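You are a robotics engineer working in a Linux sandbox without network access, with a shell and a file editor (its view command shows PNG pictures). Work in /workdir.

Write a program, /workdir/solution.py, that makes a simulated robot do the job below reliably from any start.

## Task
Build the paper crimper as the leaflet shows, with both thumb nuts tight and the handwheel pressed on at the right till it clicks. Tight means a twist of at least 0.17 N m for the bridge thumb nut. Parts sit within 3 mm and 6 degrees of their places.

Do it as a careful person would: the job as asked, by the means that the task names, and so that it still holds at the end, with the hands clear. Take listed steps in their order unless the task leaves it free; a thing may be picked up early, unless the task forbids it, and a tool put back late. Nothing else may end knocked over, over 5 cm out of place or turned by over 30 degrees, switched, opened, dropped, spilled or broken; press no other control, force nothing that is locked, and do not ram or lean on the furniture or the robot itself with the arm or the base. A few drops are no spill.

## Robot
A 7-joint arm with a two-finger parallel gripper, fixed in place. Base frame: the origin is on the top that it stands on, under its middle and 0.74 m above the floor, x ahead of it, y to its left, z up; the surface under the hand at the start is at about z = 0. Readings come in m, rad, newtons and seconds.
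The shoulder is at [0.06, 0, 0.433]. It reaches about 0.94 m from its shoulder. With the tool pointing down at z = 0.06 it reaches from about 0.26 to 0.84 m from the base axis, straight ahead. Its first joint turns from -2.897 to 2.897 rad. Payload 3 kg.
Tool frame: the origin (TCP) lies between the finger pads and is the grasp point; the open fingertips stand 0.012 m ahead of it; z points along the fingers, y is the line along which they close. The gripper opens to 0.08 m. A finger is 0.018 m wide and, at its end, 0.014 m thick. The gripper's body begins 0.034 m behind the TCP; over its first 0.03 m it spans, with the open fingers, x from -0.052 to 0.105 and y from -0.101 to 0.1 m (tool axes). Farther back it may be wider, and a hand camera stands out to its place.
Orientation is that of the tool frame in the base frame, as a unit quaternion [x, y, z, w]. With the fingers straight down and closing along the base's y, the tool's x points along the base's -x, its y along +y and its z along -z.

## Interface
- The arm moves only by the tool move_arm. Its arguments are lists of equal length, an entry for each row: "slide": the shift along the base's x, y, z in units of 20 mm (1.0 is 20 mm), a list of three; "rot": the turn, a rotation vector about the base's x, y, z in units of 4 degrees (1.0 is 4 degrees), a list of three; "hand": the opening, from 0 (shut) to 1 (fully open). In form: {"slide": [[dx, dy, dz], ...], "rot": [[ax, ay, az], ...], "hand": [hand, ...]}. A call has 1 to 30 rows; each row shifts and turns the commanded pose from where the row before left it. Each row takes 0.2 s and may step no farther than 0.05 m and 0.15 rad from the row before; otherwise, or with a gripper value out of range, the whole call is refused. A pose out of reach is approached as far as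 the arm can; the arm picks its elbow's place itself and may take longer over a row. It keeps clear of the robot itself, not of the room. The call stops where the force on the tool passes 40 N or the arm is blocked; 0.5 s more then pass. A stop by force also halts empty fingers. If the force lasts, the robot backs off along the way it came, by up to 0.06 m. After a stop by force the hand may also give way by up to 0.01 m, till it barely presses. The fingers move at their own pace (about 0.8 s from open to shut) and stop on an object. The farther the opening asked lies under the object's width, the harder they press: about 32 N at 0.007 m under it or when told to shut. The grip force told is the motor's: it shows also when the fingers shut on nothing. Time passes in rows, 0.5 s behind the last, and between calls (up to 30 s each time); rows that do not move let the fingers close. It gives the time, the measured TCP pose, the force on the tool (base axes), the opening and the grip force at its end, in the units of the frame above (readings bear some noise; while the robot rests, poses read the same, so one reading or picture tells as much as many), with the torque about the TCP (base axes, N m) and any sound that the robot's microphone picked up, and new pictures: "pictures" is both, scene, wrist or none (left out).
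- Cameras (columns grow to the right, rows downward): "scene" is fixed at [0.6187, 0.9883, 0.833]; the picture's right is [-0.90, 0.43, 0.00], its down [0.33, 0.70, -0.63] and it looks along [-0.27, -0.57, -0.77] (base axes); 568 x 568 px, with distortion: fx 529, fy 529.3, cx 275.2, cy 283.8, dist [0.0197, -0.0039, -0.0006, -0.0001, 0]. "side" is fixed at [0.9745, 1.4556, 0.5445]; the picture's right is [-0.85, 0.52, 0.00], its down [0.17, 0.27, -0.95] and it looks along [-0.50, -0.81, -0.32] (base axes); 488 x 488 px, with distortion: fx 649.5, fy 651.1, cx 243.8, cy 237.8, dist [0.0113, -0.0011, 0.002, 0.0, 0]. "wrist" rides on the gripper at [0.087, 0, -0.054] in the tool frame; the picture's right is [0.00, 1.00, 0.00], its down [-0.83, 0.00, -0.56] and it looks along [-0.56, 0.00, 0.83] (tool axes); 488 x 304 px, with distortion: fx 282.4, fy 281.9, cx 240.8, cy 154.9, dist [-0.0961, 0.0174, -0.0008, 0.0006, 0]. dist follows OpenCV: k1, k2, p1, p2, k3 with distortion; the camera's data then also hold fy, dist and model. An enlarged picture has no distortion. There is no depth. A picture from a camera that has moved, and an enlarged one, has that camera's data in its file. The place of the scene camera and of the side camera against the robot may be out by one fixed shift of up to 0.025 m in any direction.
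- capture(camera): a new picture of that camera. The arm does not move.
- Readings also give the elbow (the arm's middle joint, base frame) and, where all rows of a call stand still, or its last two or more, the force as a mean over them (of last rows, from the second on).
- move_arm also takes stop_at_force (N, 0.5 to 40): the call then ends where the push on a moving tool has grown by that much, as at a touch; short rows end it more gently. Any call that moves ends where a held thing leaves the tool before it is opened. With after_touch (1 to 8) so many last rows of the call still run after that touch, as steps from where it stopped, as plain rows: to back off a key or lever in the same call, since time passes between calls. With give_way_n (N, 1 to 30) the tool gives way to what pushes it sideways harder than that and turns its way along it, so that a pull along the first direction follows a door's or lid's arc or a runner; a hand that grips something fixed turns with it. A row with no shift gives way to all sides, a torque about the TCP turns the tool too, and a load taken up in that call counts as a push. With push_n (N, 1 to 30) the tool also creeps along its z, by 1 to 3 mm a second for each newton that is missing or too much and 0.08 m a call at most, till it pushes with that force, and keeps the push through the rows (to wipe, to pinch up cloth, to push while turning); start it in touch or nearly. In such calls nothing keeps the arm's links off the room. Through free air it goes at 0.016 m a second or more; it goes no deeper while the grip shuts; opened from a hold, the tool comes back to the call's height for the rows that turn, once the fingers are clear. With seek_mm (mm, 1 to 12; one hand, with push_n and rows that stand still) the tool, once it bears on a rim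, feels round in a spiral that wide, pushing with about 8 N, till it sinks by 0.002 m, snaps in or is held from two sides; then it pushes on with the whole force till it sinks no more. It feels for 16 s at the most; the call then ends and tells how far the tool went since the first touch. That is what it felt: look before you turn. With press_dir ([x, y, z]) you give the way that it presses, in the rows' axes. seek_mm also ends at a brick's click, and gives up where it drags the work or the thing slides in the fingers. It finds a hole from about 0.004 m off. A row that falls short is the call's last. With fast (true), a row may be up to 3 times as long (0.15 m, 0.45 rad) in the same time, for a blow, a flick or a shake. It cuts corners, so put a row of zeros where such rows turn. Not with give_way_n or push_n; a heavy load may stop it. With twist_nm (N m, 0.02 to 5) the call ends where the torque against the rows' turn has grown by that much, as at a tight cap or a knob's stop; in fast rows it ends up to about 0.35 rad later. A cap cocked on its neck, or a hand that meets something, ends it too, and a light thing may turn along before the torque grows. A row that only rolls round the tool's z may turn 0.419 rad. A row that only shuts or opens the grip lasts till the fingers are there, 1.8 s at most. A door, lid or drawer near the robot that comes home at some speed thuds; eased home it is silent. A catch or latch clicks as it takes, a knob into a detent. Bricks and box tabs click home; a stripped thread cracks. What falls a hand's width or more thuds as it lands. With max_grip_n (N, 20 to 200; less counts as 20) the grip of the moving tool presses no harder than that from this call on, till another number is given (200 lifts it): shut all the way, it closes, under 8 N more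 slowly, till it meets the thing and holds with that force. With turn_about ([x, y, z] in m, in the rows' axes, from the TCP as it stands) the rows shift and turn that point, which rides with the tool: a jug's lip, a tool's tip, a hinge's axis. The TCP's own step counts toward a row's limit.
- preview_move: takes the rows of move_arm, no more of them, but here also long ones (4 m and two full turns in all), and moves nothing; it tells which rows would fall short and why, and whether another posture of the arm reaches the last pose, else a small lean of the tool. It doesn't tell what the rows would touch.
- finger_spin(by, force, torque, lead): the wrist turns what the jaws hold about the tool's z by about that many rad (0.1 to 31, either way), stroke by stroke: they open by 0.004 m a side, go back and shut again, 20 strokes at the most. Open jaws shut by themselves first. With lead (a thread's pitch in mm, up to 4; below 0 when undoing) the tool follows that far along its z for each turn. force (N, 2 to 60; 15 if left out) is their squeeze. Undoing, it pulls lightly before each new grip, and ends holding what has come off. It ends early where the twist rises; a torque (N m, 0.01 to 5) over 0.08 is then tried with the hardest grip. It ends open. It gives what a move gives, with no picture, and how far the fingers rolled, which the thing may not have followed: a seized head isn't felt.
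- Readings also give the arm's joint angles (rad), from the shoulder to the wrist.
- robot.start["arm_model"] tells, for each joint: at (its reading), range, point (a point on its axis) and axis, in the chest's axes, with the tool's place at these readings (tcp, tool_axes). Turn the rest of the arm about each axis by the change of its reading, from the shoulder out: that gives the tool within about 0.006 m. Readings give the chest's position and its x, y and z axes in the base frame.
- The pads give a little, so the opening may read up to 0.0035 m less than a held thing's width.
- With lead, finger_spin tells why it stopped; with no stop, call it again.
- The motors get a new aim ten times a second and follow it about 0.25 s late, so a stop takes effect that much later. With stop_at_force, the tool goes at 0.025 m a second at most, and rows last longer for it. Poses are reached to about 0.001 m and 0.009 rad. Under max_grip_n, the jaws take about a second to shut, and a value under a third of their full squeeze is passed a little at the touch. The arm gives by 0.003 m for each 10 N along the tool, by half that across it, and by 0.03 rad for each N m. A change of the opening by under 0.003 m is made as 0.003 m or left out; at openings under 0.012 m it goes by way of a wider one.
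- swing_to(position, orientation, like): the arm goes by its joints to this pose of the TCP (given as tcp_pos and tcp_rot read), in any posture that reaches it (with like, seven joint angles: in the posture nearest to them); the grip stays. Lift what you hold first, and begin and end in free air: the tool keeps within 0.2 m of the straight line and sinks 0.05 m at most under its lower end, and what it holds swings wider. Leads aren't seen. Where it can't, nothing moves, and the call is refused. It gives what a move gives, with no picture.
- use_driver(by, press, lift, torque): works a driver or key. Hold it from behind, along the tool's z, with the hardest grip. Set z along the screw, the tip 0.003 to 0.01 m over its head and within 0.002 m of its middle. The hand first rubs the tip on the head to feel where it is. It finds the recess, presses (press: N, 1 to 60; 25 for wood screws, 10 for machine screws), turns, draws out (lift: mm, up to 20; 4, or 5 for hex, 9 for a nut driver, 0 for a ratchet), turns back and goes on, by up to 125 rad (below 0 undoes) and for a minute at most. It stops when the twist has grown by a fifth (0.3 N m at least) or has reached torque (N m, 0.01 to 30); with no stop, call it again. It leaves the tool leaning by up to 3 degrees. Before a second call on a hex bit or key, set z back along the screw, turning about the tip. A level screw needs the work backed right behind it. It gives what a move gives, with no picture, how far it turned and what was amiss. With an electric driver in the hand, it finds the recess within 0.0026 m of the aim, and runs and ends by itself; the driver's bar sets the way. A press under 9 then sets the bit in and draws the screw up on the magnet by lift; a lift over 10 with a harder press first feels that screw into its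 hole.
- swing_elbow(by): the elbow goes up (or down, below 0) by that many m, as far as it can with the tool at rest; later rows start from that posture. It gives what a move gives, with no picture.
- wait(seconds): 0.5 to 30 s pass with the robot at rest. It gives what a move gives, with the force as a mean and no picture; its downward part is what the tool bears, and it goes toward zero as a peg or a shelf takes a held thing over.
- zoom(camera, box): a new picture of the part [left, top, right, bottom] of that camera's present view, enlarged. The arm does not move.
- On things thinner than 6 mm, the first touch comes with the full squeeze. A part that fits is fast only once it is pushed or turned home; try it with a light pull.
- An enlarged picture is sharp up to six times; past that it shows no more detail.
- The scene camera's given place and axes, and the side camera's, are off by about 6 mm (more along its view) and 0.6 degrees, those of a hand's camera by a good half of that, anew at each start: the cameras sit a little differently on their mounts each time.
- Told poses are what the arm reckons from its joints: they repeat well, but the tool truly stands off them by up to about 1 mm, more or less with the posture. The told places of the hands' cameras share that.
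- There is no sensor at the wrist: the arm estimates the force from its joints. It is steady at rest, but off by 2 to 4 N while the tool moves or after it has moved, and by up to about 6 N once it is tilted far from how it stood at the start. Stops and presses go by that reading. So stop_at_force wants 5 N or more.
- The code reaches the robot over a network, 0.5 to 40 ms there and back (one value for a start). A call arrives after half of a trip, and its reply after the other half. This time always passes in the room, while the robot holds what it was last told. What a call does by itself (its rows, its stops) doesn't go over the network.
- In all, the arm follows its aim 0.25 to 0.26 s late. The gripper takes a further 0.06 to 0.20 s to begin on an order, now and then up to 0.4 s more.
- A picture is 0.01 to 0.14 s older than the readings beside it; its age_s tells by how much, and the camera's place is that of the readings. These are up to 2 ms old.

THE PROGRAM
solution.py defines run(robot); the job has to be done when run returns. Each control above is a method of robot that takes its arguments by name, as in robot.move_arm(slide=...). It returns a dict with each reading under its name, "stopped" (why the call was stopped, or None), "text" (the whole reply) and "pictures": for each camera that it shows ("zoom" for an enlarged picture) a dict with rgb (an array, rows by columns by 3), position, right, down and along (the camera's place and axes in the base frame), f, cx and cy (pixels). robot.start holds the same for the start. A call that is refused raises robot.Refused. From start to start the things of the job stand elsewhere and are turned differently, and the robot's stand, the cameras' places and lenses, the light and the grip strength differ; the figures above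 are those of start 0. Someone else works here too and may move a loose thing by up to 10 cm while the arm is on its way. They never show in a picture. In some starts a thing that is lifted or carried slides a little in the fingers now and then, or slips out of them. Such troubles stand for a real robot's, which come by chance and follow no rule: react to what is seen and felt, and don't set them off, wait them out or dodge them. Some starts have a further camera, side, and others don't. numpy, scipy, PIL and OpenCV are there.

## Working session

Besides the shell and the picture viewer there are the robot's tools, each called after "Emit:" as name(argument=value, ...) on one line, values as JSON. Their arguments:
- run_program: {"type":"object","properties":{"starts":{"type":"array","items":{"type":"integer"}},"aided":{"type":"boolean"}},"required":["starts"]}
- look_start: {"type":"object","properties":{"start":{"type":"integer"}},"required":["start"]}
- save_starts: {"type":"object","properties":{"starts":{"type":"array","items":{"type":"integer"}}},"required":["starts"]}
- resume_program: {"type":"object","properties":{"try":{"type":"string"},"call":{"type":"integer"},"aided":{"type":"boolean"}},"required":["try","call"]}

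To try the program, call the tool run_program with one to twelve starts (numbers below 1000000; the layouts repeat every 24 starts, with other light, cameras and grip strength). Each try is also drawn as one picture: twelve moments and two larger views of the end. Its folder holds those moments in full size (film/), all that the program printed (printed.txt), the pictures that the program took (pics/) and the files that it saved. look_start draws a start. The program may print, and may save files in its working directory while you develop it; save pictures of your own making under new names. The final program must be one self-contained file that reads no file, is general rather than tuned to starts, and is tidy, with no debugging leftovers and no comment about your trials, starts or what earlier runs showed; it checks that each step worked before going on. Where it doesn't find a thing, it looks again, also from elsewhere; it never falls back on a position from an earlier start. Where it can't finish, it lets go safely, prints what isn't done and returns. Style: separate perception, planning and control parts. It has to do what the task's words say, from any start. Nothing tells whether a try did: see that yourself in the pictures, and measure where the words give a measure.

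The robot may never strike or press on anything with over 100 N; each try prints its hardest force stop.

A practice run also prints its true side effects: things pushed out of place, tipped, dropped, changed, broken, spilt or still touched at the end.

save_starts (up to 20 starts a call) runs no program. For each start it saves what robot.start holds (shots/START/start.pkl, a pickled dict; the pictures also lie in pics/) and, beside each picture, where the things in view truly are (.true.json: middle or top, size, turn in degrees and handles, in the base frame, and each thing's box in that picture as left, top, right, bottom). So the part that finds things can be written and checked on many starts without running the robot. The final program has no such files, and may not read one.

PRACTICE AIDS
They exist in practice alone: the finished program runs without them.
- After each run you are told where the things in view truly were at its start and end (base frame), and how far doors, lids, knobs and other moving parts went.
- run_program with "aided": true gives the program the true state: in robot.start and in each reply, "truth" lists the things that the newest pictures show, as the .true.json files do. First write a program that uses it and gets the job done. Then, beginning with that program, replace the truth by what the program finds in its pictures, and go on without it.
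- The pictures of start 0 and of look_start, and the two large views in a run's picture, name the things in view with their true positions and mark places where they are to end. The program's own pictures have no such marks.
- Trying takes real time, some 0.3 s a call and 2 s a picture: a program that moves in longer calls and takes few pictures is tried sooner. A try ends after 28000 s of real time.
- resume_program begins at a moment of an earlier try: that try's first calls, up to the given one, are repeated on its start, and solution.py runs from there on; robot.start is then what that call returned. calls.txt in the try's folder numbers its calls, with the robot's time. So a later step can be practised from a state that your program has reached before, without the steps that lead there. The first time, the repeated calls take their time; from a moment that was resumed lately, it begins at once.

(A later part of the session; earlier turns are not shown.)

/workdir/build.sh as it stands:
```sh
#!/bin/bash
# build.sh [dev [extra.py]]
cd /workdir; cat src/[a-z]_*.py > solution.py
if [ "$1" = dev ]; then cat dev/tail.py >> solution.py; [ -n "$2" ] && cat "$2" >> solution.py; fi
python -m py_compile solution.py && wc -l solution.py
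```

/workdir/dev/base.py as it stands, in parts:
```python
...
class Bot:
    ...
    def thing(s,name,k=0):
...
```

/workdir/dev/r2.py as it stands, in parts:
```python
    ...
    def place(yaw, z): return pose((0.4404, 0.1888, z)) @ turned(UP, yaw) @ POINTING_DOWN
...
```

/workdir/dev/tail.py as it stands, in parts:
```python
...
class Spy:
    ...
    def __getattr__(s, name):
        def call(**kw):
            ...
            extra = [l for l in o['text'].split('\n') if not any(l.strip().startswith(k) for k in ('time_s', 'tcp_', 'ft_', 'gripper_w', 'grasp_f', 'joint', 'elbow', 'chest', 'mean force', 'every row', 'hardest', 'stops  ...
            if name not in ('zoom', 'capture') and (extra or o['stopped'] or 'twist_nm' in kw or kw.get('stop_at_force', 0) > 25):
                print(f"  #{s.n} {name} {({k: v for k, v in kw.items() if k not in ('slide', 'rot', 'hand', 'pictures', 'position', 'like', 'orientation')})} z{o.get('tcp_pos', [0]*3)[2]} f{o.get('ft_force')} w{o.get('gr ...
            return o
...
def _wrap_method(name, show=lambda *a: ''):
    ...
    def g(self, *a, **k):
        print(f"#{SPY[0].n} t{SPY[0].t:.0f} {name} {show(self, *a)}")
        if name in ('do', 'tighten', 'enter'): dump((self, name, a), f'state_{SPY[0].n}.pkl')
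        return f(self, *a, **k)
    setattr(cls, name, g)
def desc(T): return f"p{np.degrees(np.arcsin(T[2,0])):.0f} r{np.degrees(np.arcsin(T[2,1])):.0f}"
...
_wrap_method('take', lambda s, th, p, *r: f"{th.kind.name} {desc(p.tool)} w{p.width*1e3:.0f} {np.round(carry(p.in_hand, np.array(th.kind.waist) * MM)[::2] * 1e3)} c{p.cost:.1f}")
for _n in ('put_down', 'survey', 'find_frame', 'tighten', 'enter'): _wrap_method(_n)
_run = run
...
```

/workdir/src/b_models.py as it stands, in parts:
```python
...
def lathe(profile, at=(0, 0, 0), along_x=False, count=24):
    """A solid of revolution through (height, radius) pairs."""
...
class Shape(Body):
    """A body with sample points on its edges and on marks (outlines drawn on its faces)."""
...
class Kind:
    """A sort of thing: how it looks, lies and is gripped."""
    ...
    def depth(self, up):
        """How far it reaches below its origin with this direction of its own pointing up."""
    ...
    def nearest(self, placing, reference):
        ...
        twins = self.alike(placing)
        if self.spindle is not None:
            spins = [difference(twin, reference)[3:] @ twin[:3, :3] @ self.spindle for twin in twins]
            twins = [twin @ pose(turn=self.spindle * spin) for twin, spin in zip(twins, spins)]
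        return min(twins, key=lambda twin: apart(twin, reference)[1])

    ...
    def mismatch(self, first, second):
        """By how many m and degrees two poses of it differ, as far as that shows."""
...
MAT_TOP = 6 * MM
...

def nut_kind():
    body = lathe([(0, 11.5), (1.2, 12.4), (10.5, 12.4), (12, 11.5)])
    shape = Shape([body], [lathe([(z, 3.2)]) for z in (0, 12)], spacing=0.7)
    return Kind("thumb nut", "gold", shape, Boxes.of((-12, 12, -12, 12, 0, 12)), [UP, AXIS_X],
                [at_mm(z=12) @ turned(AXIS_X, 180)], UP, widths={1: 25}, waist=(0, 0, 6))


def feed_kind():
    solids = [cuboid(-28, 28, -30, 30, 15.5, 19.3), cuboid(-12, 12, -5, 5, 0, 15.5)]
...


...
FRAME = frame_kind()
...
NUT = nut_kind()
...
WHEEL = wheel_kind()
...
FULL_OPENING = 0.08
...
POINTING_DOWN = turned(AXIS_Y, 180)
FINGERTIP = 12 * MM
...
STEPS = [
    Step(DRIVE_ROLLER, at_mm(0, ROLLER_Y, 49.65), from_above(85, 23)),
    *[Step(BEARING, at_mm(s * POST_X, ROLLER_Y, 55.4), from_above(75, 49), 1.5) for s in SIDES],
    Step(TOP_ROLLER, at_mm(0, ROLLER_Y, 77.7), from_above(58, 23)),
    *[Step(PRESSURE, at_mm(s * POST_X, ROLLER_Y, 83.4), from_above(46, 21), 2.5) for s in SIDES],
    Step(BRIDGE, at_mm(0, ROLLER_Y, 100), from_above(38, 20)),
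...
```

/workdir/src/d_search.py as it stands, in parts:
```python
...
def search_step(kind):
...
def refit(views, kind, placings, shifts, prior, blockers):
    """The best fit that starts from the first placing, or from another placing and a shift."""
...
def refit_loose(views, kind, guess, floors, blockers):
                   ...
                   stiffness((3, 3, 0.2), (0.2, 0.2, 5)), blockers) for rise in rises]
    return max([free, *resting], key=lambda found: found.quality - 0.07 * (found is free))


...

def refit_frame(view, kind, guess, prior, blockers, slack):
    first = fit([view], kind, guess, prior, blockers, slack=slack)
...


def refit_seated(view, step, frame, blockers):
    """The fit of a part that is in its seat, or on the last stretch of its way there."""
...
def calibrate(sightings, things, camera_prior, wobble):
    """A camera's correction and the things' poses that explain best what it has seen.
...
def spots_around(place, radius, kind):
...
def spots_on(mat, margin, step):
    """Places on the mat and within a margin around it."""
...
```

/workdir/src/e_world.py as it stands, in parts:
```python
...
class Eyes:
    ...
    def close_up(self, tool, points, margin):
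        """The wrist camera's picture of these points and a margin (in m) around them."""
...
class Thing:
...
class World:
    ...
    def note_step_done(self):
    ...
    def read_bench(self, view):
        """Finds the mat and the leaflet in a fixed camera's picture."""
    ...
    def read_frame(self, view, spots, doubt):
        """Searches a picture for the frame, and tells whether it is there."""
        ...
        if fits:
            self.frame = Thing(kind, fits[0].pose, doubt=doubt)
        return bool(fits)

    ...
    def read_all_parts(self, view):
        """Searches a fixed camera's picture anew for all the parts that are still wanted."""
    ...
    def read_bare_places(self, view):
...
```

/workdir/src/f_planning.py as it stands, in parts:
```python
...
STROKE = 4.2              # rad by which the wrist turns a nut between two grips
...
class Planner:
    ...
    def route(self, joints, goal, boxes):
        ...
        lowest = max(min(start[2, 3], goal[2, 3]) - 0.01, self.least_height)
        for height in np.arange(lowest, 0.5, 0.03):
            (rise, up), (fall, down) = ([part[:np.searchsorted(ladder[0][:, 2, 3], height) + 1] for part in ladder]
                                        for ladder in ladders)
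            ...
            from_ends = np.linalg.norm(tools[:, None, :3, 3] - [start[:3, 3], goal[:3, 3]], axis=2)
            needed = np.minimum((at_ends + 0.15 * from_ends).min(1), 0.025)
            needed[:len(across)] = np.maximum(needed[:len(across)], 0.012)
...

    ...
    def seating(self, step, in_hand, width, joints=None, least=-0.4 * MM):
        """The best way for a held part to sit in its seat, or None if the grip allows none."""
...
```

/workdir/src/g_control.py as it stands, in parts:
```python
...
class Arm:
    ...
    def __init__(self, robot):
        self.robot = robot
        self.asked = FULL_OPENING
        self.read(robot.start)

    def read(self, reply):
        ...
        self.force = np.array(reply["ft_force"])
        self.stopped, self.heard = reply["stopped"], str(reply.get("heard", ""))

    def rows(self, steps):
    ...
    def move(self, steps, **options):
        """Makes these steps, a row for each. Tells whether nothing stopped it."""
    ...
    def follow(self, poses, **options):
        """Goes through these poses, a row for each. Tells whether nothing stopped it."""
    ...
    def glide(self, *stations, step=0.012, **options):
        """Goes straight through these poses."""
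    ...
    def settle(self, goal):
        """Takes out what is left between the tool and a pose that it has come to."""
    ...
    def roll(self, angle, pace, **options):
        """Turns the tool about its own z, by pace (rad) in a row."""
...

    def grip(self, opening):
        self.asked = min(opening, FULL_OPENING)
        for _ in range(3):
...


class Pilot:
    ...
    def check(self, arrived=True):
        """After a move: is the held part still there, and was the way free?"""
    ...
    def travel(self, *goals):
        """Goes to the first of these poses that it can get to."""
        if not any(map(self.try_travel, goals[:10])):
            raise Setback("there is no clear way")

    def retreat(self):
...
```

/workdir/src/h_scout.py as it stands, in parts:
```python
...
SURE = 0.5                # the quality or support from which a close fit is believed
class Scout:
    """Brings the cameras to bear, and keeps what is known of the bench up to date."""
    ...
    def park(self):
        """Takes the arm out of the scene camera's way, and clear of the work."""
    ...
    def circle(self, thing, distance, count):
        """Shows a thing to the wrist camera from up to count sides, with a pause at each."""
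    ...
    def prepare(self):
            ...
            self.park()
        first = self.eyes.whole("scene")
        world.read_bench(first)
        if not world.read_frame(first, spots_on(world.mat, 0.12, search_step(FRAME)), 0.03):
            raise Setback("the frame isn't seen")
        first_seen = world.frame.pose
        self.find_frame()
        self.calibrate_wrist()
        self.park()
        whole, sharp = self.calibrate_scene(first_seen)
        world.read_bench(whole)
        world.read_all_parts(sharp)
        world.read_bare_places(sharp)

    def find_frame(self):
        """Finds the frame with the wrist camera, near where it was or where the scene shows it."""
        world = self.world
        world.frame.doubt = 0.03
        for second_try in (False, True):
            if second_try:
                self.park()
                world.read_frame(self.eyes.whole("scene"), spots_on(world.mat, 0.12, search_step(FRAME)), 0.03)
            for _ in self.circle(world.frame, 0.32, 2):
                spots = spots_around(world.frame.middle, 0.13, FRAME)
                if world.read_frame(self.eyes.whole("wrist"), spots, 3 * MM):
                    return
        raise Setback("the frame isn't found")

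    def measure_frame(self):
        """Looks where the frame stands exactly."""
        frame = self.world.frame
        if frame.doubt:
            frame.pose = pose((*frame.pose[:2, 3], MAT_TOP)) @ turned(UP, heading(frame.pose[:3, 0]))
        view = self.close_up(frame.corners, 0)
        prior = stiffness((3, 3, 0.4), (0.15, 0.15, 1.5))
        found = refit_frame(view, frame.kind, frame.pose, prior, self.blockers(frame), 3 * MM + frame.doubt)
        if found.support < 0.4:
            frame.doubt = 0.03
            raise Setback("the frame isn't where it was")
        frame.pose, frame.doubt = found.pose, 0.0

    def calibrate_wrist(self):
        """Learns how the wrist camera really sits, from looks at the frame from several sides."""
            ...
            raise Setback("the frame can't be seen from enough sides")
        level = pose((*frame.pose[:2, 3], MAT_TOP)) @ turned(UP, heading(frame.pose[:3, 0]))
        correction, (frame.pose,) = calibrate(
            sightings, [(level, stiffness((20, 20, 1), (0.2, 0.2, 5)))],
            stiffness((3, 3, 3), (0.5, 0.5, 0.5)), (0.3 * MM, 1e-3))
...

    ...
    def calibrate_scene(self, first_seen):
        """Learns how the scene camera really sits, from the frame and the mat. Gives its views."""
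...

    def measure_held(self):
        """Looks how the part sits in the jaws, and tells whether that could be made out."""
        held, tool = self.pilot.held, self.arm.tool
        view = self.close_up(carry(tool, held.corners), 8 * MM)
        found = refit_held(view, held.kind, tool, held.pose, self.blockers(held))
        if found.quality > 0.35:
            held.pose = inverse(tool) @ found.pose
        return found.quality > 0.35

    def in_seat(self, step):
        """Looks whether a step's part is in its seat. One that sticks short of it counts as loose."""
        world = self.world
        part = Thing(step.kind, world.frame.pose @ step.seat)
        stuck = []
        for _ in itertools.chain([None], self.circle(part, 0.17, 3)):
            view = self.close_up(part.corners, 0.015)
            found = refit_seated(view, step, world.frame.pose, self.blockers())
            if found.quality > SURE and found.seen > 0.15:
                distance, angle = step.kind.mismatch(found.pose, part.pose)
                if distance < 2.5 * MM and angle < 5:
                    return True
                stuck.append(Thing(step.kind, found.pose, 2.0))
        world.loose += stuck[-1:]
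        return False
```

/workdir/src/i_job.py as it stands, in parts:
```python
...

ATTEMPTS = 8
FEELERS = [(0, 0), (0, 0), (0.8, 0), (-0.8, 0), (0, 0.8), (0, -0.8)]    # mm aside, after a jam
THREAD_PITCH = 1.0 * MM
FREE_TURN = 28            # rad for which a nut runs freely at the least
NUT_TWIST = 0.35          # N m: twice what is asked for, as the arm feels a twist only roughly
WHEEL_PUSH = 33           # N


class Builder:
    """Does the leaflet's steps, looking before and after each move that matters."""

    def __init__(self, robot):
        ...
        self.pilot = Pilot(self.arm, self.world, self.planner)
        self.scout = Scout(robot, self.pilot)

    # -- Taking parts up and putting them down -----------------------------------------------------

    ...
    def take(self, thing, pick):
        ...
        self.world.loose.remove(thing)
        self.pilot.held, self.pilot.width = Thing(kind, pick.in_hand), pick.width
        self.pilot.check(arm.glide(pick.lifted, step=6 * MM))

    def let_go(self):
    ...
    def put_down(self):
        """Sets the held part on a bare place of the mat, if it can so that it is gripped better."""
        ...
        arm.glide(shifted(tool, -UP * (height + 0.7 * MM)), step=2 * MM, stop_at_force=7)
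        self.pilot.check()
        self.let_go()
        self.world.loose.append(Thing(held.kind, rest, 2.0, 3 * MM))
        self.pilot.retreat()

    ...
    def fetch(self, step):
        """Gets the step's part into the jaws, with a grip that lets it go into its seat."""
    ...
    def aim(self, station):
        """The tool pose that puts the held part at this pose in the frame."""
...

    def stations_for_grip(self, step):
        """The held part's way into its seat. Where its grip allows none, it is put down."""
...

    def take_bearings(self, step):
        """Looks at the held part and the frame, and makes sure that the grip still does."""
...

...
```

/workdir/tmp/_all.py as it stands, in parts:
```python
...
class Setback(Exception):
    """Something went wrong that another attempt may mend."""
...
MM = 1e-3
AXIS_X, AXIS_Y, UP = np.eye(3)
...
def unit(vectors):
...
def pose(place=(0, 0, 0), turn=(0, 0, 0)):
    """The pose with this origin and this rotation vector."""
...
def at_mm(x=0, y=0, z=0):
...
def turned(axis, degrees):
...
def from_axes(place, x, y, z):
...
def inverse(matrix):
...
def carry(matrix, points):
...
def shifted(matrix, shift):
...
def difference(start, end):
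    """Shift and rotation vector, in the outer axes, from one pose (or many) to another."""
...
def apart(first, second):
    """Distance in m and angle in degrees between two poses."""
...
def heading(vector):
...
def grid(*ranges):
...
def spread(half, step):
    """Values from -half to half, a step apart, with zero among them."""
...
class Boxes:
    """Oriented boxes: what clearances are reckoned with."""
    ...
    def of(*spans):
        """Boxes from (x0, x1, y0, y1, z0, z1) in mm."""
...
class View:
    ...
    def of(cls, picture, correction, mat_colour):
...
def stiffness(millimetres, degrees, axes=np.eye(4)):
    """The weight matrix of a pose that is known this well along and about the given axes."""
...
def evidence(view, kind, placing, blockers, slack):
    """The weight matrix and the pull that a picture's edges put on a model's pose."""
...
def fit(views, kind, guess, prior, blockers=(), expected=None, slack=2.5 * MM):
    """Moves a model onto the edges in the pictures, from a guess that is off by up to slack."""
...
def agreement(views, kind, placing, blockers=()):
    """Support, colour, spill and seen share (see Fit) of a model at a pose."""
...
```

```bash
cd /workdir; mkdir -p bak/src2; cp src/* bak/src2/; python - <<'E'
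import re
def sub(f, a, b):
    s = open(f).read(); assert s.count(a) == 1, (f, a[:60], s.count(a)); open(f, 'w').write(s.replace(a, b))
def between(f, a, b, new):
    s = open(f).read(); i = s.index(a); j = s.index(b, i) if b else len(s); open(f, 'w').write(s[:i] + new + s[j:])

between('src/b_models.py', 'def nut_kind', 'def feed_kind', '''def nut_kind():
    solids = [lathe([(2.4, 11.95), (12, 11.55)]), lathe([(0, 7), (2.4, 7)])]
    shape = Shape(solids, [lathe([(z, 3.2)]) for z in (0, 12)], spacing=0.7)
    return Kind("thumb nut", "gold", shape, Boxes.of((-12, 12, -12, 12, 0, 12)), [UP, AXIS_X, -UP],
                [], UP, widths={1: 24.5}, waist=(0, 0, 7))


''')
sub('src/b_models.py', '''        if self.spindle is not None:
            rise = min(abs(placing[2, :3] @ self.spindle), 1)
            return abs(np.degrees(np.arcsin(rise)) - 90 * self.spindle[2])
''', '''        if self.spindle is not None:
            rise = np.clip(placing[2, :3] @ self.spindle, -1, 1)
            return abs(np.degrees(np.arcsin(rise)) - 90 * self.spindle[2])
''')

between('src/d_search.py', '    return max([free, *resting]', 'def refit_frame', '''    sunk = free.pose[2, 3] - kind.depth(free.pose[2, :3]) < min(floors) - 3 * MM
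    return max(resting + [free] * (not sunk), key=lambda found: found.quality - 0.07 * (found is free))


def refit_held(view, kind, tool, in_hand, blockers):
    """The fit of a held thing, which may have sagged between the pads, or been pushed along them.

    One picture tells little of depth, so a shift other than downward needs strong evidence."""
    placings = [tool @ turned(AXIS_Y, pitch) @ in_hand for pitch in sorted(spread(28, 4), key=abs)]
    steps = spread(14 * MM, MM)
    closing = tool[:3, 1]
    level = unit(np.cross(UP, closing))
    axes = from_axes(tool[:3, 3], level, closing, np.cross(level, closing))
    still = fit([view], kind, placings[0], stiffness((0.15, 0.4, 0.3), (0.5, 0.5, 0.5), axes), blockers)
    sagged = refit([view], kind, placings, np.outer(steps, axes[:3, 2]),
                   stiffness((0.15, 0.4, 3), (0.7, 3, 0.7), axes), blockers)
    pushed = refit([view], kind, placings, grid(steps, [0], steps) @ axes[:3, :3].T,
                   stiffness((2, 0.4, 2), (0.7, 3, 0.7), axes), blockers)
    return max([(still, 0), (sagged, 0.06), (pushed, 0.2)], key=lambda pair: pair[0].quality - pair[1])[0]


''')

sub('src/f_planning.py', '''        for height in np.arange(lowest, 0.5, 0.03):
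''', '''        for room, height in itertools.product((0.025, 0.005), np.arange(lowest, 0.5, 0.03)):
''')
sub('src/f_planning.py', 'needed = np.minimum((at_ends + 0.15 * from_ends).min(1), 0.025)', 'needed = np.minimum((at_ends + 6 * room * from_ends).min(1), room)')

sub('src/g_control.py', '''        self.asked = FULL_OPENING
        self.read''', '''        self.asked = FULL_OPENING
        self.heard = ""           # the sounds since they were last forgotten
        self.read''')
sub('src/g_control.py', '''        self.stopped, self.heard = reply["stopped"], str(reply.get("heard", ""))
''', '''        self.stopped = reply["stopped"]
        self.heard += str(reply.get("heard") or "")
''')
sub('src/g_control.py', '''    def grip(self, opening):
''', '''    def push(self, shift, **options):
        """Shifts the aim in small steps, whether or not the tool can follow."""
        count = int(np.linalg.norm(shift) / (1.5 * MM)) + 1
        return self.move(np.tile([*shift / count, 0, 0, 0], (count, 1)), **options)

    def seek(self, direction):
        """Feels round for an opening with what the tool holds, and lets it sink in gently."""
        self.move(np.zeros((3, 6)), push_n=10, seek_mm=4, press_dir=direction.tolist())

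    def grip(self, opening):
''')
sub('src/g_control.py', '''        if not any(map(self.try_travel, goals[:10])):
''', '''        if not any(map(self.try_travel, goals[:10])):
            self.arm.glide(shifted(self.arm.tool, UP * 0.03), stop_at_force=15)
''')

between('src/h_scout.py', '        first = self.eyes.whole("scene")', '    def calibrate_wrist', '''        first = self.eyes.whole("scene")
        world.read_bench(first)
        self.spot_frame(first, 0.03)
        first_seen = world.frame.pose
        if not any(world.read_frame(self.eyes.whole("wrist"), spots_around(world.frame.middle, 0.13, FRAME), 3 * MM)
                   for _ in self.circle(world.frame, 0.32, 3)):
            raise Setback("the frame isn't found")
        self.calibrate_wrist()
        self.park()
        whole, sharp = self.calibrate_scene(first_seen)
        world.read_bench(whole)
        world.read_all_parts(sharp)
        world.read_bare_places(sharp)

    def spot_frame(self, view, doubt):
        if not self.world.read_frame(view, spots_on(self.world.mat, 0.12, search_step(FRAME)), doubt):
            raise Setback("the frame isn't seen")

    def confirm_frame(self):
        """Asks the scene camera whether the frame has been moved, and if so where to."""
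        known = self.world.frame
        self.park()
        self.spot_frame(self.eyes.whole("scene"), 3 * MM)
        distance, angle = apart(known.pose, self.world.frame.pose)
        if distance < 6 * MM and angle < 4:
            self.world.frame = known

    def measure_frame(self):
        """Looks where the frame stands exactly, and tells whether that could be made out."""
        frame = self.world.frame
        view = self.close_up(frame.corners, 0)
        prior = stiffness((3, 3, 0.4), (0.15, 0.15, 1.5))
        found = refit_frame(view, frame.kind, frame.pose, prior, self.blockers(frame), 3 * MM + frame.doubt)
        seen = found.support > 0.45 and found.seen > 0.15
        if seen:
            frame.pose, frame.doubt = found.pose, 0.0
        return seen

''')
sub('src/h_scout.py', '''        level = pose((*frame.pose[:2, 3], MAT_TOP)) @ turned(UP, heading(frame.pose[:3, 0]))
        correction, (frame.pose,) = calibrate(
            sightings, [(level, stiffness''', '''        correction, (frame.pose,) = calibrate(
            sightings, [(frame.pose, stiffness''')
sub('src/e_world.py', '''            self.frame = Thing(kind, fits[0].pose, doubt=doubt)
''', '''            found = fits[0].pose
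            level = pose((*found[:2, 3], MAT_TOP)) @ turned(UP, heading(found[:3, 0]))
            self.frame = Thing(kind, level, doubt=doubt)
''')
between('src/h_scout.py', '    def measure_held', None, '''    def measure_held(self):
        """Looks how the part sits in the jaws. Tells whether what shows of it could be made out."""
        held, tool = self.pilot.held, self.arm.tool
        view, blockers = self.close_up(carry(tool, held.corners), 8 * MM), self.blockers(held)
        if agreement([view], held.kind, tool @ held.pose, blockers)[3] < 0.35:
            return True
        found = refit_held(view, held.kind, tool, held.pose, blockers)
        if found.quality > 0.35:
            held.pose = inverse(tool) @ found.pose
        return found.quality > 0.35

    def seat_gap(self, step):
        """Looks how far a step's part is from its seat: inf unless it is as good as set in.

        A part that sticks farther up counts as a loose one from then on."""
        world = self.world
        part = Thing(step.kind, world.frame.pose @ step.seat)
        allowed = (2.5 + step.short * (step.kind is NUT)) * MM
        stuck = []
        for _ in itertools.chain([None], self.circle(part, 0.17, 3)):
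            view = self.close_up(part.corners, 0.015)
            found = refit_seated(view, step, world.frame.pose, self.blockers())
            if found.quality > SURE and found.seen > 0.25:
                distance, angle = step.kind.mismatch(found.pose, part.pose)
                if distance < allowed and angle < 5:
                    return distance
                stuck.append(Thing(step.kind, found.pose, 2.0))
        world.loose += [thing for thing in stuck[-1:] if not any(map(thing.overlaps, world.loose))]
        return np.inf


''')

between('src/i_job.py', 'ATTEMPTS = 8', 'class Builder', '''ATTEMPTS = 8
THREAD_PITCH = 1.0 * MM
NUT_TWIST = 0.35          # N m: twice what is asked for, as the arm feels a twist only roughly
WHEEL_PUSH = 34           # N at the most


''')
sub('src/i_job.py', '''        self.scout = Scout(robot, self.pilot)
''', '''        self.scout = Scout(robot, self.pilot)
        self.offered = False      # whether the present step's part may be in its seat
''')
between('src/i_job.py', '    def take_bearings', None, '''    def check_grip(self, step):
        """Looks at the held part, and makes sure that the grip still does for its seat."""
        held, before = self.pilot.held, self.pilot.held.pose
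        if not self.scout.measure_held():
            raise Setback(f"the {held.kind.name} can't be made out in the jaws")
        distance, angle = apart(before, held.pose)
        if distance > 1.5 * MM or angle > 2:
            self.stations(step, held.pose)

    def line_up(self, step, station):
        """Brings the held part to a pose in the frame, by sight."""
        for _ in range(4):
            self.check_grip(step)
            self.scout.measure_frame()
            distance, angle = apart(self.aim(station), self.arm.tool)
            self.pilot.check(self.arm.settle(self.aim(station)))
            if distance < 1.5 * MM and angle < 1.5:
                return
        raise Setback(f"the {step.kind.name} doesn't keep still in the jaws")

    def bring(self, step):
        """Takes the held part to the first halt on its way. Gives the stations of that way."""
        for last_try in (False, True):
            stations = self.stations(step, self.pilot.held.pose)
            self.pilot.travel(self.aim(stations[0]))
            if self.scout.measure_frame() or last_try:
                return stations
            self.scout.confirm_frame()

    def set_in(self, step):
        """Brings the held part over the frame and feels it into its place."""
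        arm = self.arm
        *halts, end = self.bring(step)
        self.check_grip(step)
        way_out = [self.aim(halt) for halt in halts[::-1]]
        try:
            self.offered = True
            self.pilot.check(arm.glide(*way_out[::-1], stop_at_force=20))
            for _ in range(2):
                self.line_up(step, halts[-1])
                if self.enter(step, end):
                    return
                self.pilot.check(arm.glide(self.aim(halts[-1]), step=4 * MM))
            raise Setback(f"the {step.kind.name} jams")
        except Setback:
            arm.glide(*[tool for tool in way_out if tool[2, 3] > arm.tool[2, 3] - 5 * MM], stop_at_force=30)
            raise

    def enter(self, step, end):
        """Slides the held part along the last of its way. Tells whether it got there."""
        arm, goal = self.arm, self.aim(end)
        inward = -self.world.frame.pose[:3, :3] @ step.outward
        leeway = 5 * MM if step.kind is WHEEL else 1.8 * MM
        arm.heard = ""
        arm.glide(goal, step=1.6 * MM, stop_at_force=8 if step.kind is NUT else 14)
        self.pilot.check()
        if difference(arm.tool, goal)[:3] @ inward > leeway:
            arm.seek(inward)
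            self.pilot.check()
        there = difference(arm.tool, goal)[:3] @ inward < leeway and apart(arm.tool, goal)[0] < 9 * MM
        return there and (step.kind is not WHEEL or self.press_on(inward))

    def press_on(self, inward):
        """Presses the held wheel a little harder each time. Tells whether it clicked."""
        arm = self.arm
        start, pushed = arm.tool[:3, 3], 0.0
        while "snap" not in arm.heard and pushed < 0.026 and -arm.force @ inward < WHEEL_PUSH:
            pushed += 1.4 * MM
            if not arm.push(inward * 1.4 * MM):
                break
        else:
            arm.push(inward * ((arm.tool[:3, 3] - start) @ inward - pushed))
        return "snap" in arm.heard

    def start_thread(self, step):
        """Gives the held nut its first turn, about its stud."""
        stud = self.world.frame.pose @ step.seat
        turns = [pose(-UP * THREAD_PITCH * angle / (2 * np.pi), -UP * angle)
                 for angle in np.arange(1, 28) * 0.14]
        self.arm.follow([stud @ turn @ inverse(stud) @ self.arm.tool for turn in turns],
                        twist_nm=NUT_TWIST)

    def withdraw(self, step):
        """Lets go, and takes the hand back along the step's way."""
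        self.let_go()
        way = (step.way[::-1] - step.outward * step.short) @ self.world.frame.pose[:3, :3].T * MM
        self.pilot.check(self.arm.glide(*[shifted(self.arm.tool, shift) for shift in way]))

    def install(self, step):
        """Sets the held part in and lets it go. Where that fails, puts it down to grip it anew."""
        try:
            self.set_in(step)
        except Setback:
            if self.pilot.held is not None:
                self.put_down()
            raise
        if step.kind is NUT:
            self.start_thread(step)
        self.withdraw(step)

    # -- Tightening a nut --------------------------------------------------------------------------

    def turn_down(self, wound_up, free_turn):
        """Turns the nut stroke by stroke. Tells whether it has withstood the twist three times."""
        arm, total, stalls = self.arm, 0.0, 0
        for _ in range(18):
            arm.grip(0)
            if abs(arm.opening - self.pilot.width) > 4 * MM:
                return False
            arm.roll(STROKE, 0.4 if total + STROKE < free_turn else 0.145, twist_nm=NUT_TWIST)
            stalled = "torque" in str(arm.stopped)
            self.let_go()
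            turn = (difference(wound_up, arm.tool)[3:] @ -UP + 0.5) % (2 * np.pi) - 0.5
            total += turn
            stalls = 0 if not stalled else stalls + 1 if turn < 1 else 1
            if stalls == 3:
                return True
            self.pilot.check(arm.roll(-turn, 0.4) and arm.settle(wound_up))
        return False

    def tighten(self, step, gap):
        """Turns down a nut that stands on its stud, this far above its seat."""
        deep_grip = pose((0, 0, FINGERTIP + 2.3 * MM)) @ POINTING_DOWN
        self.pilot.width = NUT.widths[1] * MM
        self.let_go()
        seat = at_mm(z=-step.short) @ self.stations(step, deep_grip)[-1]
        wound_up = self.world.frame.pose @ seat @ inverse(deep_grip)
        self.pilot.travel(shifted(wound_up, UP * 0.035))
        try:
            self.pilot.check(self.arm.glide(wound_up, step=5 * MM, stop_at_force=9) and self.arm.settle(wound_up))
            tight = self.turn_down(wound_up, 2 * np.pi * (gap - 2 * MM) / THREAD_PITCH)
        finally:
            self.withdraw(step)
        if not tight or self.scout.seat_gap(step) > 2 * MM:
            raise Setback("the thumb nut isn't tight")

    # -- The whole -------------------------------------------------------------------------------

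    def do(self, step):
        """One attempt at a step, from whatever the attempt before it has left."""
        if self.pilot.held is not None:
            self.put_down()
        gap = self.scout.seat_gap(step) if self.offered else np.inf
        if gap == np.inf:
            self.offered = False
            self.fetch(step)
            self.install(step)
            gap = self.scout.seat_gap(step)
        if gap == np.inf:
            self.offered, self.world.stray = False, self.world.frame.middle
            raise Setback(f"the {step.kind.name} isn't in its seat")
        if step.kind is NUT:
            self.tighten(step, gap)
        if step.kind is WHEEL and "snap" not in self.arm.heard:
            raise Setback("the handwheel hasn't clicked")
        self.offered = False
        self.world.note_step_done()

    def build(self):
        persist(self.scout.prepare)
        for step in STEPS:
            persist(self.do, step)

    def finish(self):
        """Leaves the hand empty and clear of the work."""
        if self.pilot.held is not None:
            self.put_down()
        if self.world.mat is not None:
            self.scout.park()


def persist(action, *arguments):
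    """Tries an action again after any setback, and gives up after the last attempt."""
    for _ in range(ATTEMPTS):
        try:
            return action(*arguments)
        except Exception as setback:
            print(f"Setback: {setback}.")
    raise Setback("too many setbacks")


def run(robot):
    builder = Builder(robot)
    with suppress(Setback):
        builder.build()
    with suppress(Setback):
        persist(builder.finish)
    left = [step.kind.name for step in STEPS[builder.world.done:]]
    print(f"Not done: {', '.join(left)}." if left else "The paper crimper is built.")
''')
between('src/i_job.py', '    def stations_for_grip', '    def check_grip', '''    def stations(self, step, in_hand):
        """The way into its seat of a part that is held so."""
        seat = self.planner.seating(step, in_hand, self.pilot.width, self.arm.joints)
        if seat is None:
            raise Setback(f"the {step.kind.name} needs another grip")
        return step.stations(seat)

''')
sub('src/i_job.py', '''        self.pilot.held, self.pilot.width = Thing(kind, pick.in_hand), pick.width
''', '''        self.pilot.held, self.pilot.width = Thing(kind, pick.in_hand), pick.width
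''')
sub('src/i_job.py', '''        self.pilot.check()
        self.let_go()
        self.world.loose.append''', '''        self.pilot.check()
        self.let_go()
        self.offered = False
        self.world.loose.append''')
sub('dev/tail.py', '''        return f(self, *a, **k)
    setattr''', '''        try: return f(self, *a, **k)
        except Setback: raise
        except Exception:
            if name in ('do', 'prepare', 'finish'): print(' ' + traceback.format_exc().replace('\\n', '\\n '))
            raise
    setattr''')
sub('dev/tail.py', "('put_down', 'survey', 'find_frame', 'tighten', 'enter')", "('put_down', 'survey', 'confirm_frame', 'tighten', 'enter', 'prepare', 'finish')")
sub('dev/tail.py', "if name in ('do', 'tighten', 'enter'): dump", "if name in ('do', 'tighten', 'enter'): dump")
sub('dev/tail.py', "(extra or o['stopped'] or 'twist_nm' in kw or kw.get('stop_at_force', 0) > 25)", "(extra or o['stopped'])")
sub('dev/tail.py', "{str(o['stopped'])[:110]} {' '.join(extra)[:400]}", "{str(o['stopped']).replace('stopped in ', '')[:42]} {' '.join(extra)[:300]}")
E
./build.sh dev; cat tmp/t6.py
```

```text
2504 solution.py
from ld import *; load(globals())
exec(open('mos.py').read())
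KN={k.name:k for k in NM.values()}
def world(i):
    d=pickle.load(open(f'w{i}.pkl','rb')); s,T=shot(i); W=World(); W.mat=d['mat'];W.leaflet=d['leaflet'];W.frame=Thing(FRAME,d['F']);W.bare=d['bare']
    for n,p,q in d['loose']:
        t=Thing(KN[n],p,q); tt=[x for x in T for key,kk in NM.items() if key in x['name'] and kk is t.kind]
        if tt:
            x=min(tt,key=lambda x:np.linalg.norm(t.middle-x['centre'])); t.pose=shifted(p,np.array(x['centre'])-t.middle)
            if not x['tilt'] or t.kind.spindle is not None:
                yaw=heading(p[:3,0]); t.pose=turned(UP,yaw); t.pose=shifted(t.pose,np.array(x['centre'])-t.middle)
        W.loose.append(t)
    return s,W
def desc(T): return f"p{np.degrees(np.arcsin(T[2,0])):.0f} r{np.degrees(np.arcsin(T[2,1])):.0f}"
if __name__=='__main__':
  for i in map(int,sys.argv[1:]):
    s,W=world(i); P=Planner(s,W); o=str(i)
    for st in STEPS:
        t0=time.time(); th=W.leads(st.kind)[0]
        pk=next(P.direct_picks(th,st),None); tag=''
        if pk is None: pk=next(P.staging_picks(th,st),None); tag='STAGE '
        r=np.linalg.norm(P.kinematics.outward(th.middle))
        o+=f' | {st.kind.name.split()[-2 if st.kind in(BEARING,PRESSURE,DRIVE_ROLLER,TOP_ROLLER) else -1][:4]} r{r:.2f} {tag}'+('NONE' if pk is None else f'{desc(pk.tool)} w{pk.width*1e3:.0f} {np.round(carry(pk.in_hand,np.array(st.kind.waist)*MM)[::2]*1e3).astype(int)} c{pk.cost:.1f}')+f' t{time.time()-t0:.0f}'
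        W.loose.remove(th); W.seated.append(st)
    print(o,flush=True)
```

```bash
cd /workdir/tmp; python - <<'E'
import cv2,numpy as np
a=cv2.imread('/workdir/runs/022_start6/pics/651_zoom.png'); b=cv2.imread('/workdir/runs/022_start6/pics/652_zoom.png')
h=max(a.shape[0],b.shape[0]); c=np.zeros((h,a.shape[1]+b.shape[1],3),np.uint8); c[:a.shape[0],:a.shape[1]]=a; c[:b.shape[0],a.shape[1]:]=b; cv2.imwrite('a.png',c)
E
sed -i 's/P.staging_picks(th,st)/P.staging_picks(th)/; s/W.seated.append(st)/W.note_step_done()/; s/W.loose.remove(th); W.note/W.loose.remove(th); W.note/' t6.py; (python t6.py 0 1 2 3 4 5 > t6a.txt 2>&1 &  python t6.py 6 7 8 9 10 11 > t6b.txt 2>&1; wait; cat t6a.txt t6b.txt)
```

```text
0 | driv r0.74 p0 r0 w28 [-10   7] c1.1 t1 | bear r0.57 p0 r0 w16 [ 5 14] c2.0 t1 | bear r0.73 p0 r0 w16 [ 0 13] c1.9 t1 | top r0.32 p10 r0 w28 [0 3] c0.5 t2 | pres r0.43 p48 r12 w16 [-10   8] c9.6 t1 | pres r0.49 STAGE p0 r0 w28 [0 6] c1.6 t1 | brid r0.47 p0 r0 w54 [0 5] c0.5 t1 | nut r0.35 p0 r0 w24 [0 7] c0.6 t1 | nut r0.78 STAGE p-10 r0 w24 [0 9] c1.7 t1 | plat r0.79 STAGE p17 r-2 w60 [0 0] c0.7 t3 | hand r0.85 STAGE p-30 r0 w50 [-5  9] c5.7 t2
1 | driv r0.67 p0 r0 w28 [-10   6] c0.7 t1 | bear r0.76 p0 r0 w16 [ 0 13] c2.0 t1 | bear r0.34 p0 r0 w16 [ 0 13] c2.2 t1 | top r0.28 p10 r0 w28 [0 3] c0.9 t1 | pres r0.49 p0 r0 w16 [ 0 14] c1.3 t0 | pres r0.70 p0 r0 w16 [ 0 14] c1.6 t0 | brid r0.45 p0 r0 w54 [0 6] c0.5 t0 | nut r0.28 p0 r0 w24 [0 8] c2.0 t1 | nut r0.71 p0 r0 w24 [0 9] c0.7 t1 | plat r0.81 STAGE p20 r0 w60 [0 6] c2.0 t2 | hand r0.79 STAGE p-10 r0 w50 [0 0] c0.4 t2
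2 | driv r0.68 p0 r0 w28 [-10   6] c0.6 t1 | bear r0.38 p0 r0 w16 [-10  14] c2.7 t1 | bear r0.67 STAGE p-20 r0 w28 [0 7] c1.8 t1 | top r0.27 p10 r0 w28 [0 3] c1.0 t2 | pres r0.75 p-10 r0 w16 [ 0 15] c2.3 t0 | pres r0.50 STAGE p10 r0 w28 [0 5] c0.8 t1 | brid r0.43 p0 r0 w54 [0 3] c0.4 t0 | nut r0.29 p0 r0 w24 [0 7] c1.4 t1 | nut r0.72 p0 r0 w24 [0 6] c0.1 t1 | plat r0.74 p0 r0 w56 [-15   0] c0.8 t1 | hand r0.79 p-30 r0 w50 [0 6] c1.4 t1
3 | driv r0.66 p0 r0 w28 [-10   6] c0.6 t1 | bear r0.70 p0 r0 w16 [ 0 13] c1.9 t1 | bear r0.29 p40 r0 w16 [ 0 19] c3.7 t1 | top r0.26 p0 r15 w28 [0 6] c1.4 t1 | pres r0.52 p0 r0 w16 [ 0 14] c1.3 t0 | pres r0.80 STAGE NONE t0 | brid r0.42 p0 r0 w54 [0 5] c0.5 t0 | nut r0.78 STAGE p-10 r0 w24 [0 8] c1.3 t1 | nut r0.33 p0 r0 w24 [0 7] c0.8 t1 | plat r0.63 p-10 r0 w56 [ 0 13] c2.3 t1 | hand r0.78 p-30 r0 w50 [0 7] c1.6 t1
4 | driv r0.72 p0 r0 w28 [-10   6] c0.6 t1 | bear r0.50 p50 r0 w16 [ 0 20] c4.6 t0 | bear r0.51 p0 r0 w16 [ 0 13] c1.9 t1 | top r0.30 p10 r0 w28 [0 3] c0.6 t1 | pres r0.40 p0 r0 w16 [ 0 14] c1.3 t0 | pres r0.78 p-10 r0 w16 [ 0 15] c1.7 t0 | brid r0.44 p0 r0 w54 [0 7] c0.5 t0 | nut r0.32 p0 r0 w24 [0 9] c1.4 t0 | nut r0.83 STAGE p-20 r0 w24 [ 5 10] c4.6 t1 | plat r0.73 p0 r2 w56 [5 0] c0.6 t0 | hand r0.83 STAGE p-30 r0 w50 [0 3] c2.5 t1
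5 | driv r0.65 p0 r15 w28 [-10   7] c1.3 t0 | bear r0.55 p0 r0 w16 [ 5 14] c2.7 t0 | bear r0.29 p0 r0 w16 [ 5 14] c3.1 t0 | top r0.22 p10 r0 w28 [0 3] c1.9 t1 | pres r0.36 STAGE p-10 r0 w28 [ 0 10] c2.2 t0 | pres r0.82 STAGE NONE t0 | brid r0.37 p0 r0 w54 [0 8] c0.6 t0 | nut r0.72 p0 r0 w24 [0 9] c0.8 t0 | nut r0.30 p0 r0 w24 [ 0 10] c2.1 t0 | plat r0.67 p-10 r0 w56 [0 3] c0.4 t1 | hand r0.75 p10 r-15 w50 [0 6] c2.8 t1
6 | driv r0.65 p0 r0 w28 [-10   6] c0.6 t1 | bear r0.68 p0 r0 w16 [ 0 13] c1.9 t2 | bear r0.27 p-40 r0 w16 [ 0 19] c3.2 t1 | top r0.22 p0 r15 w28 [0 7] c2.2 t1 | pres r0.81 STAGE NONE t1 | pres r0.21 p-20 r0 w16 [ 0 15] c3.2 t0 | brid r0.37 p0 r0 w54 [0 6] c0.5 t1 | nut r0.21 STAGE p-20 r0 w24 [ 0 11] c2.6 t1 | nut r0.66 p0 r0 w24 [0 8] c0.6 t0 | plat r0.65 p0 r0 w56 [10  7] c0.8 t2 | hand r0.75 p10 r-15 w50 [0 6] c2.8 t1
7 | driv r0.66 p0 r0 w28 [-10   7] c1.0 t1 | bear r0.56 p0 r0 w16 [10 14] c2.5 t1 | bear r0.29 p0 r0 w16 [ 5 14] c3.6 t0 | top r0.24 p10 r0 w28 [0 3] c1.6 t1 | pres r0.84 p-30 r0 w16 [ 5 13] c6.0 t0 | pres r0.38 p30 r0 w16 [-5 13] c4.4 t0 | brid r0.39 p0 r0 w54 [0 7] c0.5 t0 | nut r0.82 STAGE p-20 r0 w24 [ 5 10] c2.9 t1 | nut r0.30 p0 r0 w24 [0 9] c1.8 t0 | plat r0.64 p0 r0 w56 [20  1] c1.8 t1 | hand r0.76 p10 r-15 w50 [0 6] c4.9 t1
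8 | driv r0.66 p0 r0 w28 [-10   6] c0.6 t1 | bear r0.35 p0 r0 w16 [ 0 13] c2.2 t0 | bear r0.66 p0 r0 w16 [ 0 13] c1.9 t0 | top r0.24 p10 r0 w28 [0 3] c1.5 t1 | pres r0.82 STAGE p-30 r0 w28 [ 0 13] c3.0 t1 | pres r0.37 p0 r0 w16 [ 0 14] c1.4 t0 | brid r0.38 p0 r0 w54 [0 8] c0.5 t0 | nut r0.31 p0 r0 w24 [ 0 10] c1.7 t0 | nut r0.77 p0 r0 w24 [0 9] c1.2 t0 | plat r0.44 p-10 r0 w56 [0 3] c0.5 t1 | hand r0.77 STAGE p-10 r0 w50 [0 0] c0.1 t2
9 | driv r0.11 STAGE NONE t1 | bear r0.19 p20 r0 w16 [ 5 17] c4.6 t0 | bear r0.54 p0 r0 w16 [ 0 13] c2.3 t1 | top r0.49 p0 r0 w28 [0 0] c0.9 t2 | pres r0.32 p0 r0 w16 [ 0 14] c3.8 t0 | pres r0.63 p10 r0 w16 [ 0 15] c2.2 t0 | brid r0.55 p10 r0 w54 [0 4] c1.2 t0 | nut r0.58 p0 r0 w24 [0 7] c1.0 t1 | nut r0.24 STAGE p-10 r0 w24 [0 8] c2.6 t1 | plat r0.39 p0 r0 w56 [-15   0] c3.0 t1 | hand r0.30 p20 r0 w50 [0 0] c3.1 t1
10 | driv r0.66 p0 r0 w28 [-10   6] c0.6 t1 | bear r0.43 p0 r0 w16 [ 0 13] c1.9 t1 | bear r0.42 p0 r0 w16 [ 0 13] c1.9 t0 | top r0.24 STAGE p50 r0 w28 [ 5 17] c5.1 t1 | pres r0.37 p0 r0 w16 [ 0 14] c1.3 t0 | pres r0.60 p6 r-1 w16 [ 0 14] c1.3 t0 | brid r0.40 p0 r0 w54 [0 6] c0.5 t0 | nut r0.31 p0 r0 w24 [0 9] c1.5 t0 | nut r0.70 p0 r0 w24 [0 9] c0.7 t0 | plat r0.81 p10 r0 w56 [5 7] c1.5 t0 | hand r0.77 p10 r-15 w50 [0 6] c4.6 t1
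11 | driv r0.62 p0 r0 w28 [-10   6] c0.6 t1 | bear r0.77 p0 r0 w16 [-5 14] c2.1 t1 | bear r0.37 p0 r0 w16 [ 0 13] c2.0 t1 | top r0.24 p-0 r15 w28 [0 7] c1.7 t1 | pres r0.47 p0 r0 w16 [ 0 14] c1.3 t0 | pres r0.31 STAGE p10 r0 w28 [ 0 10] c1.4 t1 | brid r0.41 p0 r0 w54 [0 7] c0.5 t0 | nut r0.25 STAGE p10 r0 w24 [ 0 10] c2.3 t1 | nut r0.73 p0 r0 w24 [ 0 10] c1.0 t0 | plat r0.68 p10 r0 w56 [20 10] c2.3 t0 | hand r0.74 p10 r0 w50 [0 6] c2.6 t1
```

View /workdir/tmp/a.png

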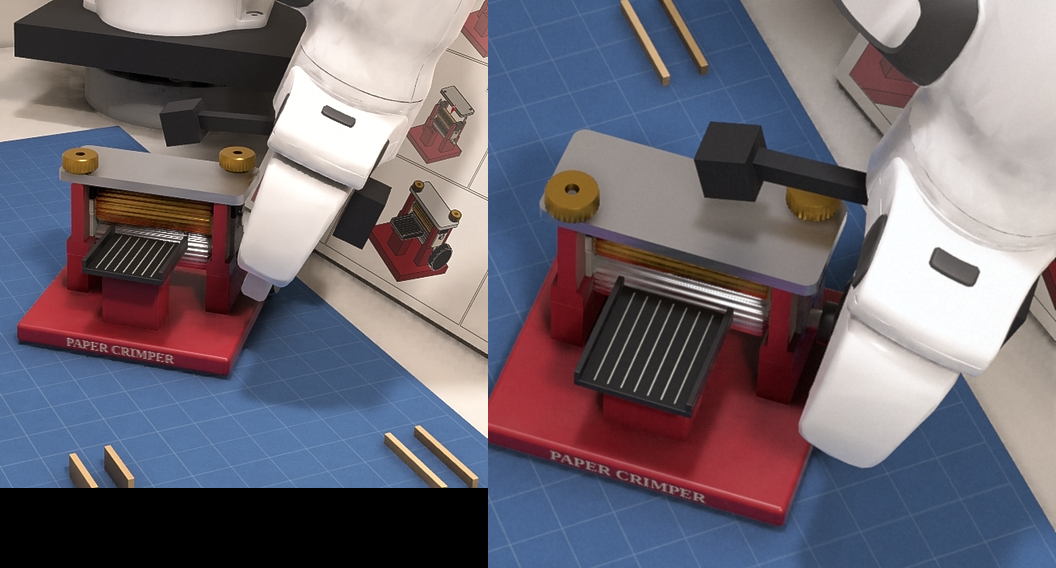

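```bash
cd /workdir; ./build.sh dev
```

```text
2504 solution.py
```

Emit:
run_program(starts=[1,2])

```text
start 1: the program ran to its end; ended at 171 s after 48 calls; force stops 0; side effects: none; picture: runs/024_start1/film.png
truly, at the start (base frame, m): paper crimper frame middle [0.501, -0.24, 0.064], turned 157.0 degrees; silver drive roller middle [0.697, -0.196, 0.024], turned -107.0 degrees; gold top roller middle [0.25, -0.209, 0.024], turned -92.0 degrees; white bearing block middle [0.173, -0.325, 0.02], turned 54.0 degrees; black pressure block middle [0.378, -0.372, 0.014], turned -116.0 degrees; white bearing block middle [0.801, -0.188, 0.02], turned 42.0 degrees; black pressure block middle [0.674, -0.336, 0.014], turned -88.0 degrees; silver bridge middle [0.275, -0.398, 0.017], turned 2.0 degrees; black feed plate middle [0.817, -0.275, 0.019], turned -22.0 degrees; bridge thumb nut middle [0.141, -0.269, 0.012], turned 128.0 degrees; bridge thumb nut middle [0.725, -0.243, 0.012], turned 122.0 degrees; black handwheel middle [0.751, -0.385, 0.034], turned 179.0 degrees
truly, at the end (base frame, m): paper crimper frame middle [0.501, -0.24, 0.064], turned 157.0 degrees; silver drive roller middle [0.697, -0.196, 0.024], turned -107.0 degrees; gold top roller middle [0.25, -0.209, 0.024], turned -92.0 degrees; white bearing block middle [0.173, -0.325, 0.02], turned 54.0 degrees; black pressure block middle [0.378, -0.372, 0.014], turned -116.0 degrees; white bearing block middle [0.801, -0.188, 0.02], turned 42.0 degrees; black pressure block middle [0.674, -0.336, 0.014], turned -88.0 degrees; silver bridge middle [0.275, -0.398, 0.017], turned 2.0 degrees; black feed plate middle [0.817, -0.275, 0.019], turned -22.0 degrees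; bridge thumb nut middle [0.141, -0.269, 0.012], turned 128.0 degrees; bridge thumb nut middle [0.725, -0.243, 0.012], turned 122.0 degrees; black handwheel middle [0.751, -0.385, 0.034], turned 179.0 degrees; paper crimper leaflet middle [0.431, 0.018, 0.133], turned -2.0 degrees; blue project board middle [0.473, -0.313, 0.011], turned 2.0 degrees
Setback: the frame isn't where it was.
Setback: the frame isn't where it was.
Setback: the frame isn't where it was.
Setback: the frame isn't where it was.
Setback: the frame isn't where it was.
Setback: the frame isn't where it was.
Setback: the frame isn't where it was.
Setback: the frame isn't where it was.
Not done: silver drive roller, white bearing block, white bearing block, gold top roller, black pressure block, black pressure block, silver bridge, tcalls 48 sim 171.2 cpu 109 wall 216

start 2: the program ran to its end; ended at 374 s after 227 calls; force stops 1, the hardest at 104 N; side effects: none; picture: runs/024_start2/film.png
truly, at the start (base frame, m): paper crimper frame middle [0.49, -0.271, 0.064], turned -57.0 degrees; silver drive roller middle [0.723, -0.15, 0.024], turned -96.0 degrees; gold top roller middle [0.276, -0.167, 0.024], turned -87.0 degrees; white bearing block middle [0.288, -0.303, 0.02], turned -128.0 degrees; black pressure block middle [0.361, -0.404, 0.014], turned -98.0 degrees; white bearing block middle [0.658, -0.298, 0.02], turned -88.0 degrees; black pressure block middle [0.73, -0.337, 0.014], turned 142.0 degrees; silver bridge middle [0.303, -0.356, 0.017], turned 2.0 degrees; black feed plate middle [0.673, -0.406, 0.019], turned -72.0 degrees; bridge thumb nut middle [0.177, -0.266, 0.012], turned -173.0 degrees; bridge thumb nut middle [0.747, -0.217, 0.012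], turned 19.0 degrees; black handwheel middle [0.778, -0.338, 0.034], turned -178.0 degrees; blue project board middle [0.499, -0.269, 0.011], turned 2.0 degrees; paper crimper leaflet middle [0.469, 0.065, 0.133], turned -2.0 degrees
truly, at the end (base frame, m): paper crimper frame middle [0.49, -0.271, 0.064], turned -57.0 degrees; silver drive roller middle [0.509, -0.268, 0.056], turned -147.0 degrees; gold top roller middle [0.505, -0.263, 0.084], turned 33.0 degrees; white bearing block middle [0.533, -0.305, 0.076], turned -57.0 degrees; black pressure block middle [0.361, -0.404, 0.014], turned -98.0 degrees; white bearing block middle [0.478, -0.219, 0.076], turned -57.0 degrees; black pressure block middle [0.607, -0.197, 0.014], turned 1.0 degrees; silver bridge middle [0.303, -0.356, 0.017], turned 2.0 degrees; black feed plate middle [0.673, -0.407, 0.019], turned -72.0 degrees; bridge thumb nut middle [0.177, -0.266, 0.012], turned -173.0 degrees; bridge thumb nut middle [0.747, -0.217, 0.012], turned 19.0 degrees; black handwheel middle [0.778, -0.339, 0.034], turned -178.0 degrees; paper crimper leaflet middle [0.47, 0.075, 0.133], turned -1.0 degrees
 outside); the commanded pose is now the measured one.
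Setback: the arm was stopped: the arm was blocked; the commanded pose is now the measured one.
Setback: the arm was stopped: the arm was blocked; the commanded pose is now the measured one.
Setback: the arm was stopped: the arm was blocked (forearm on something outside); the commanded pose is now the measured one.
Setback: the arm was stopped: the arm was blocked (forearm on something outside); the commanded pose is now the measured one.
Setback: the arm was stopped: the arm was blocked (forearm on something outside); the commanded pose is now the measured one.
Setback: the arm was stopped: the arm was blocked (forearm on something outside); the commanded pose is now the measured one.
Not done: black pressure block, black pressure block, silver bridge, thumb nut, thumb nut, feed plate, handwheel.
calls 227 sim 373.6 cpu 111 wall 478
```

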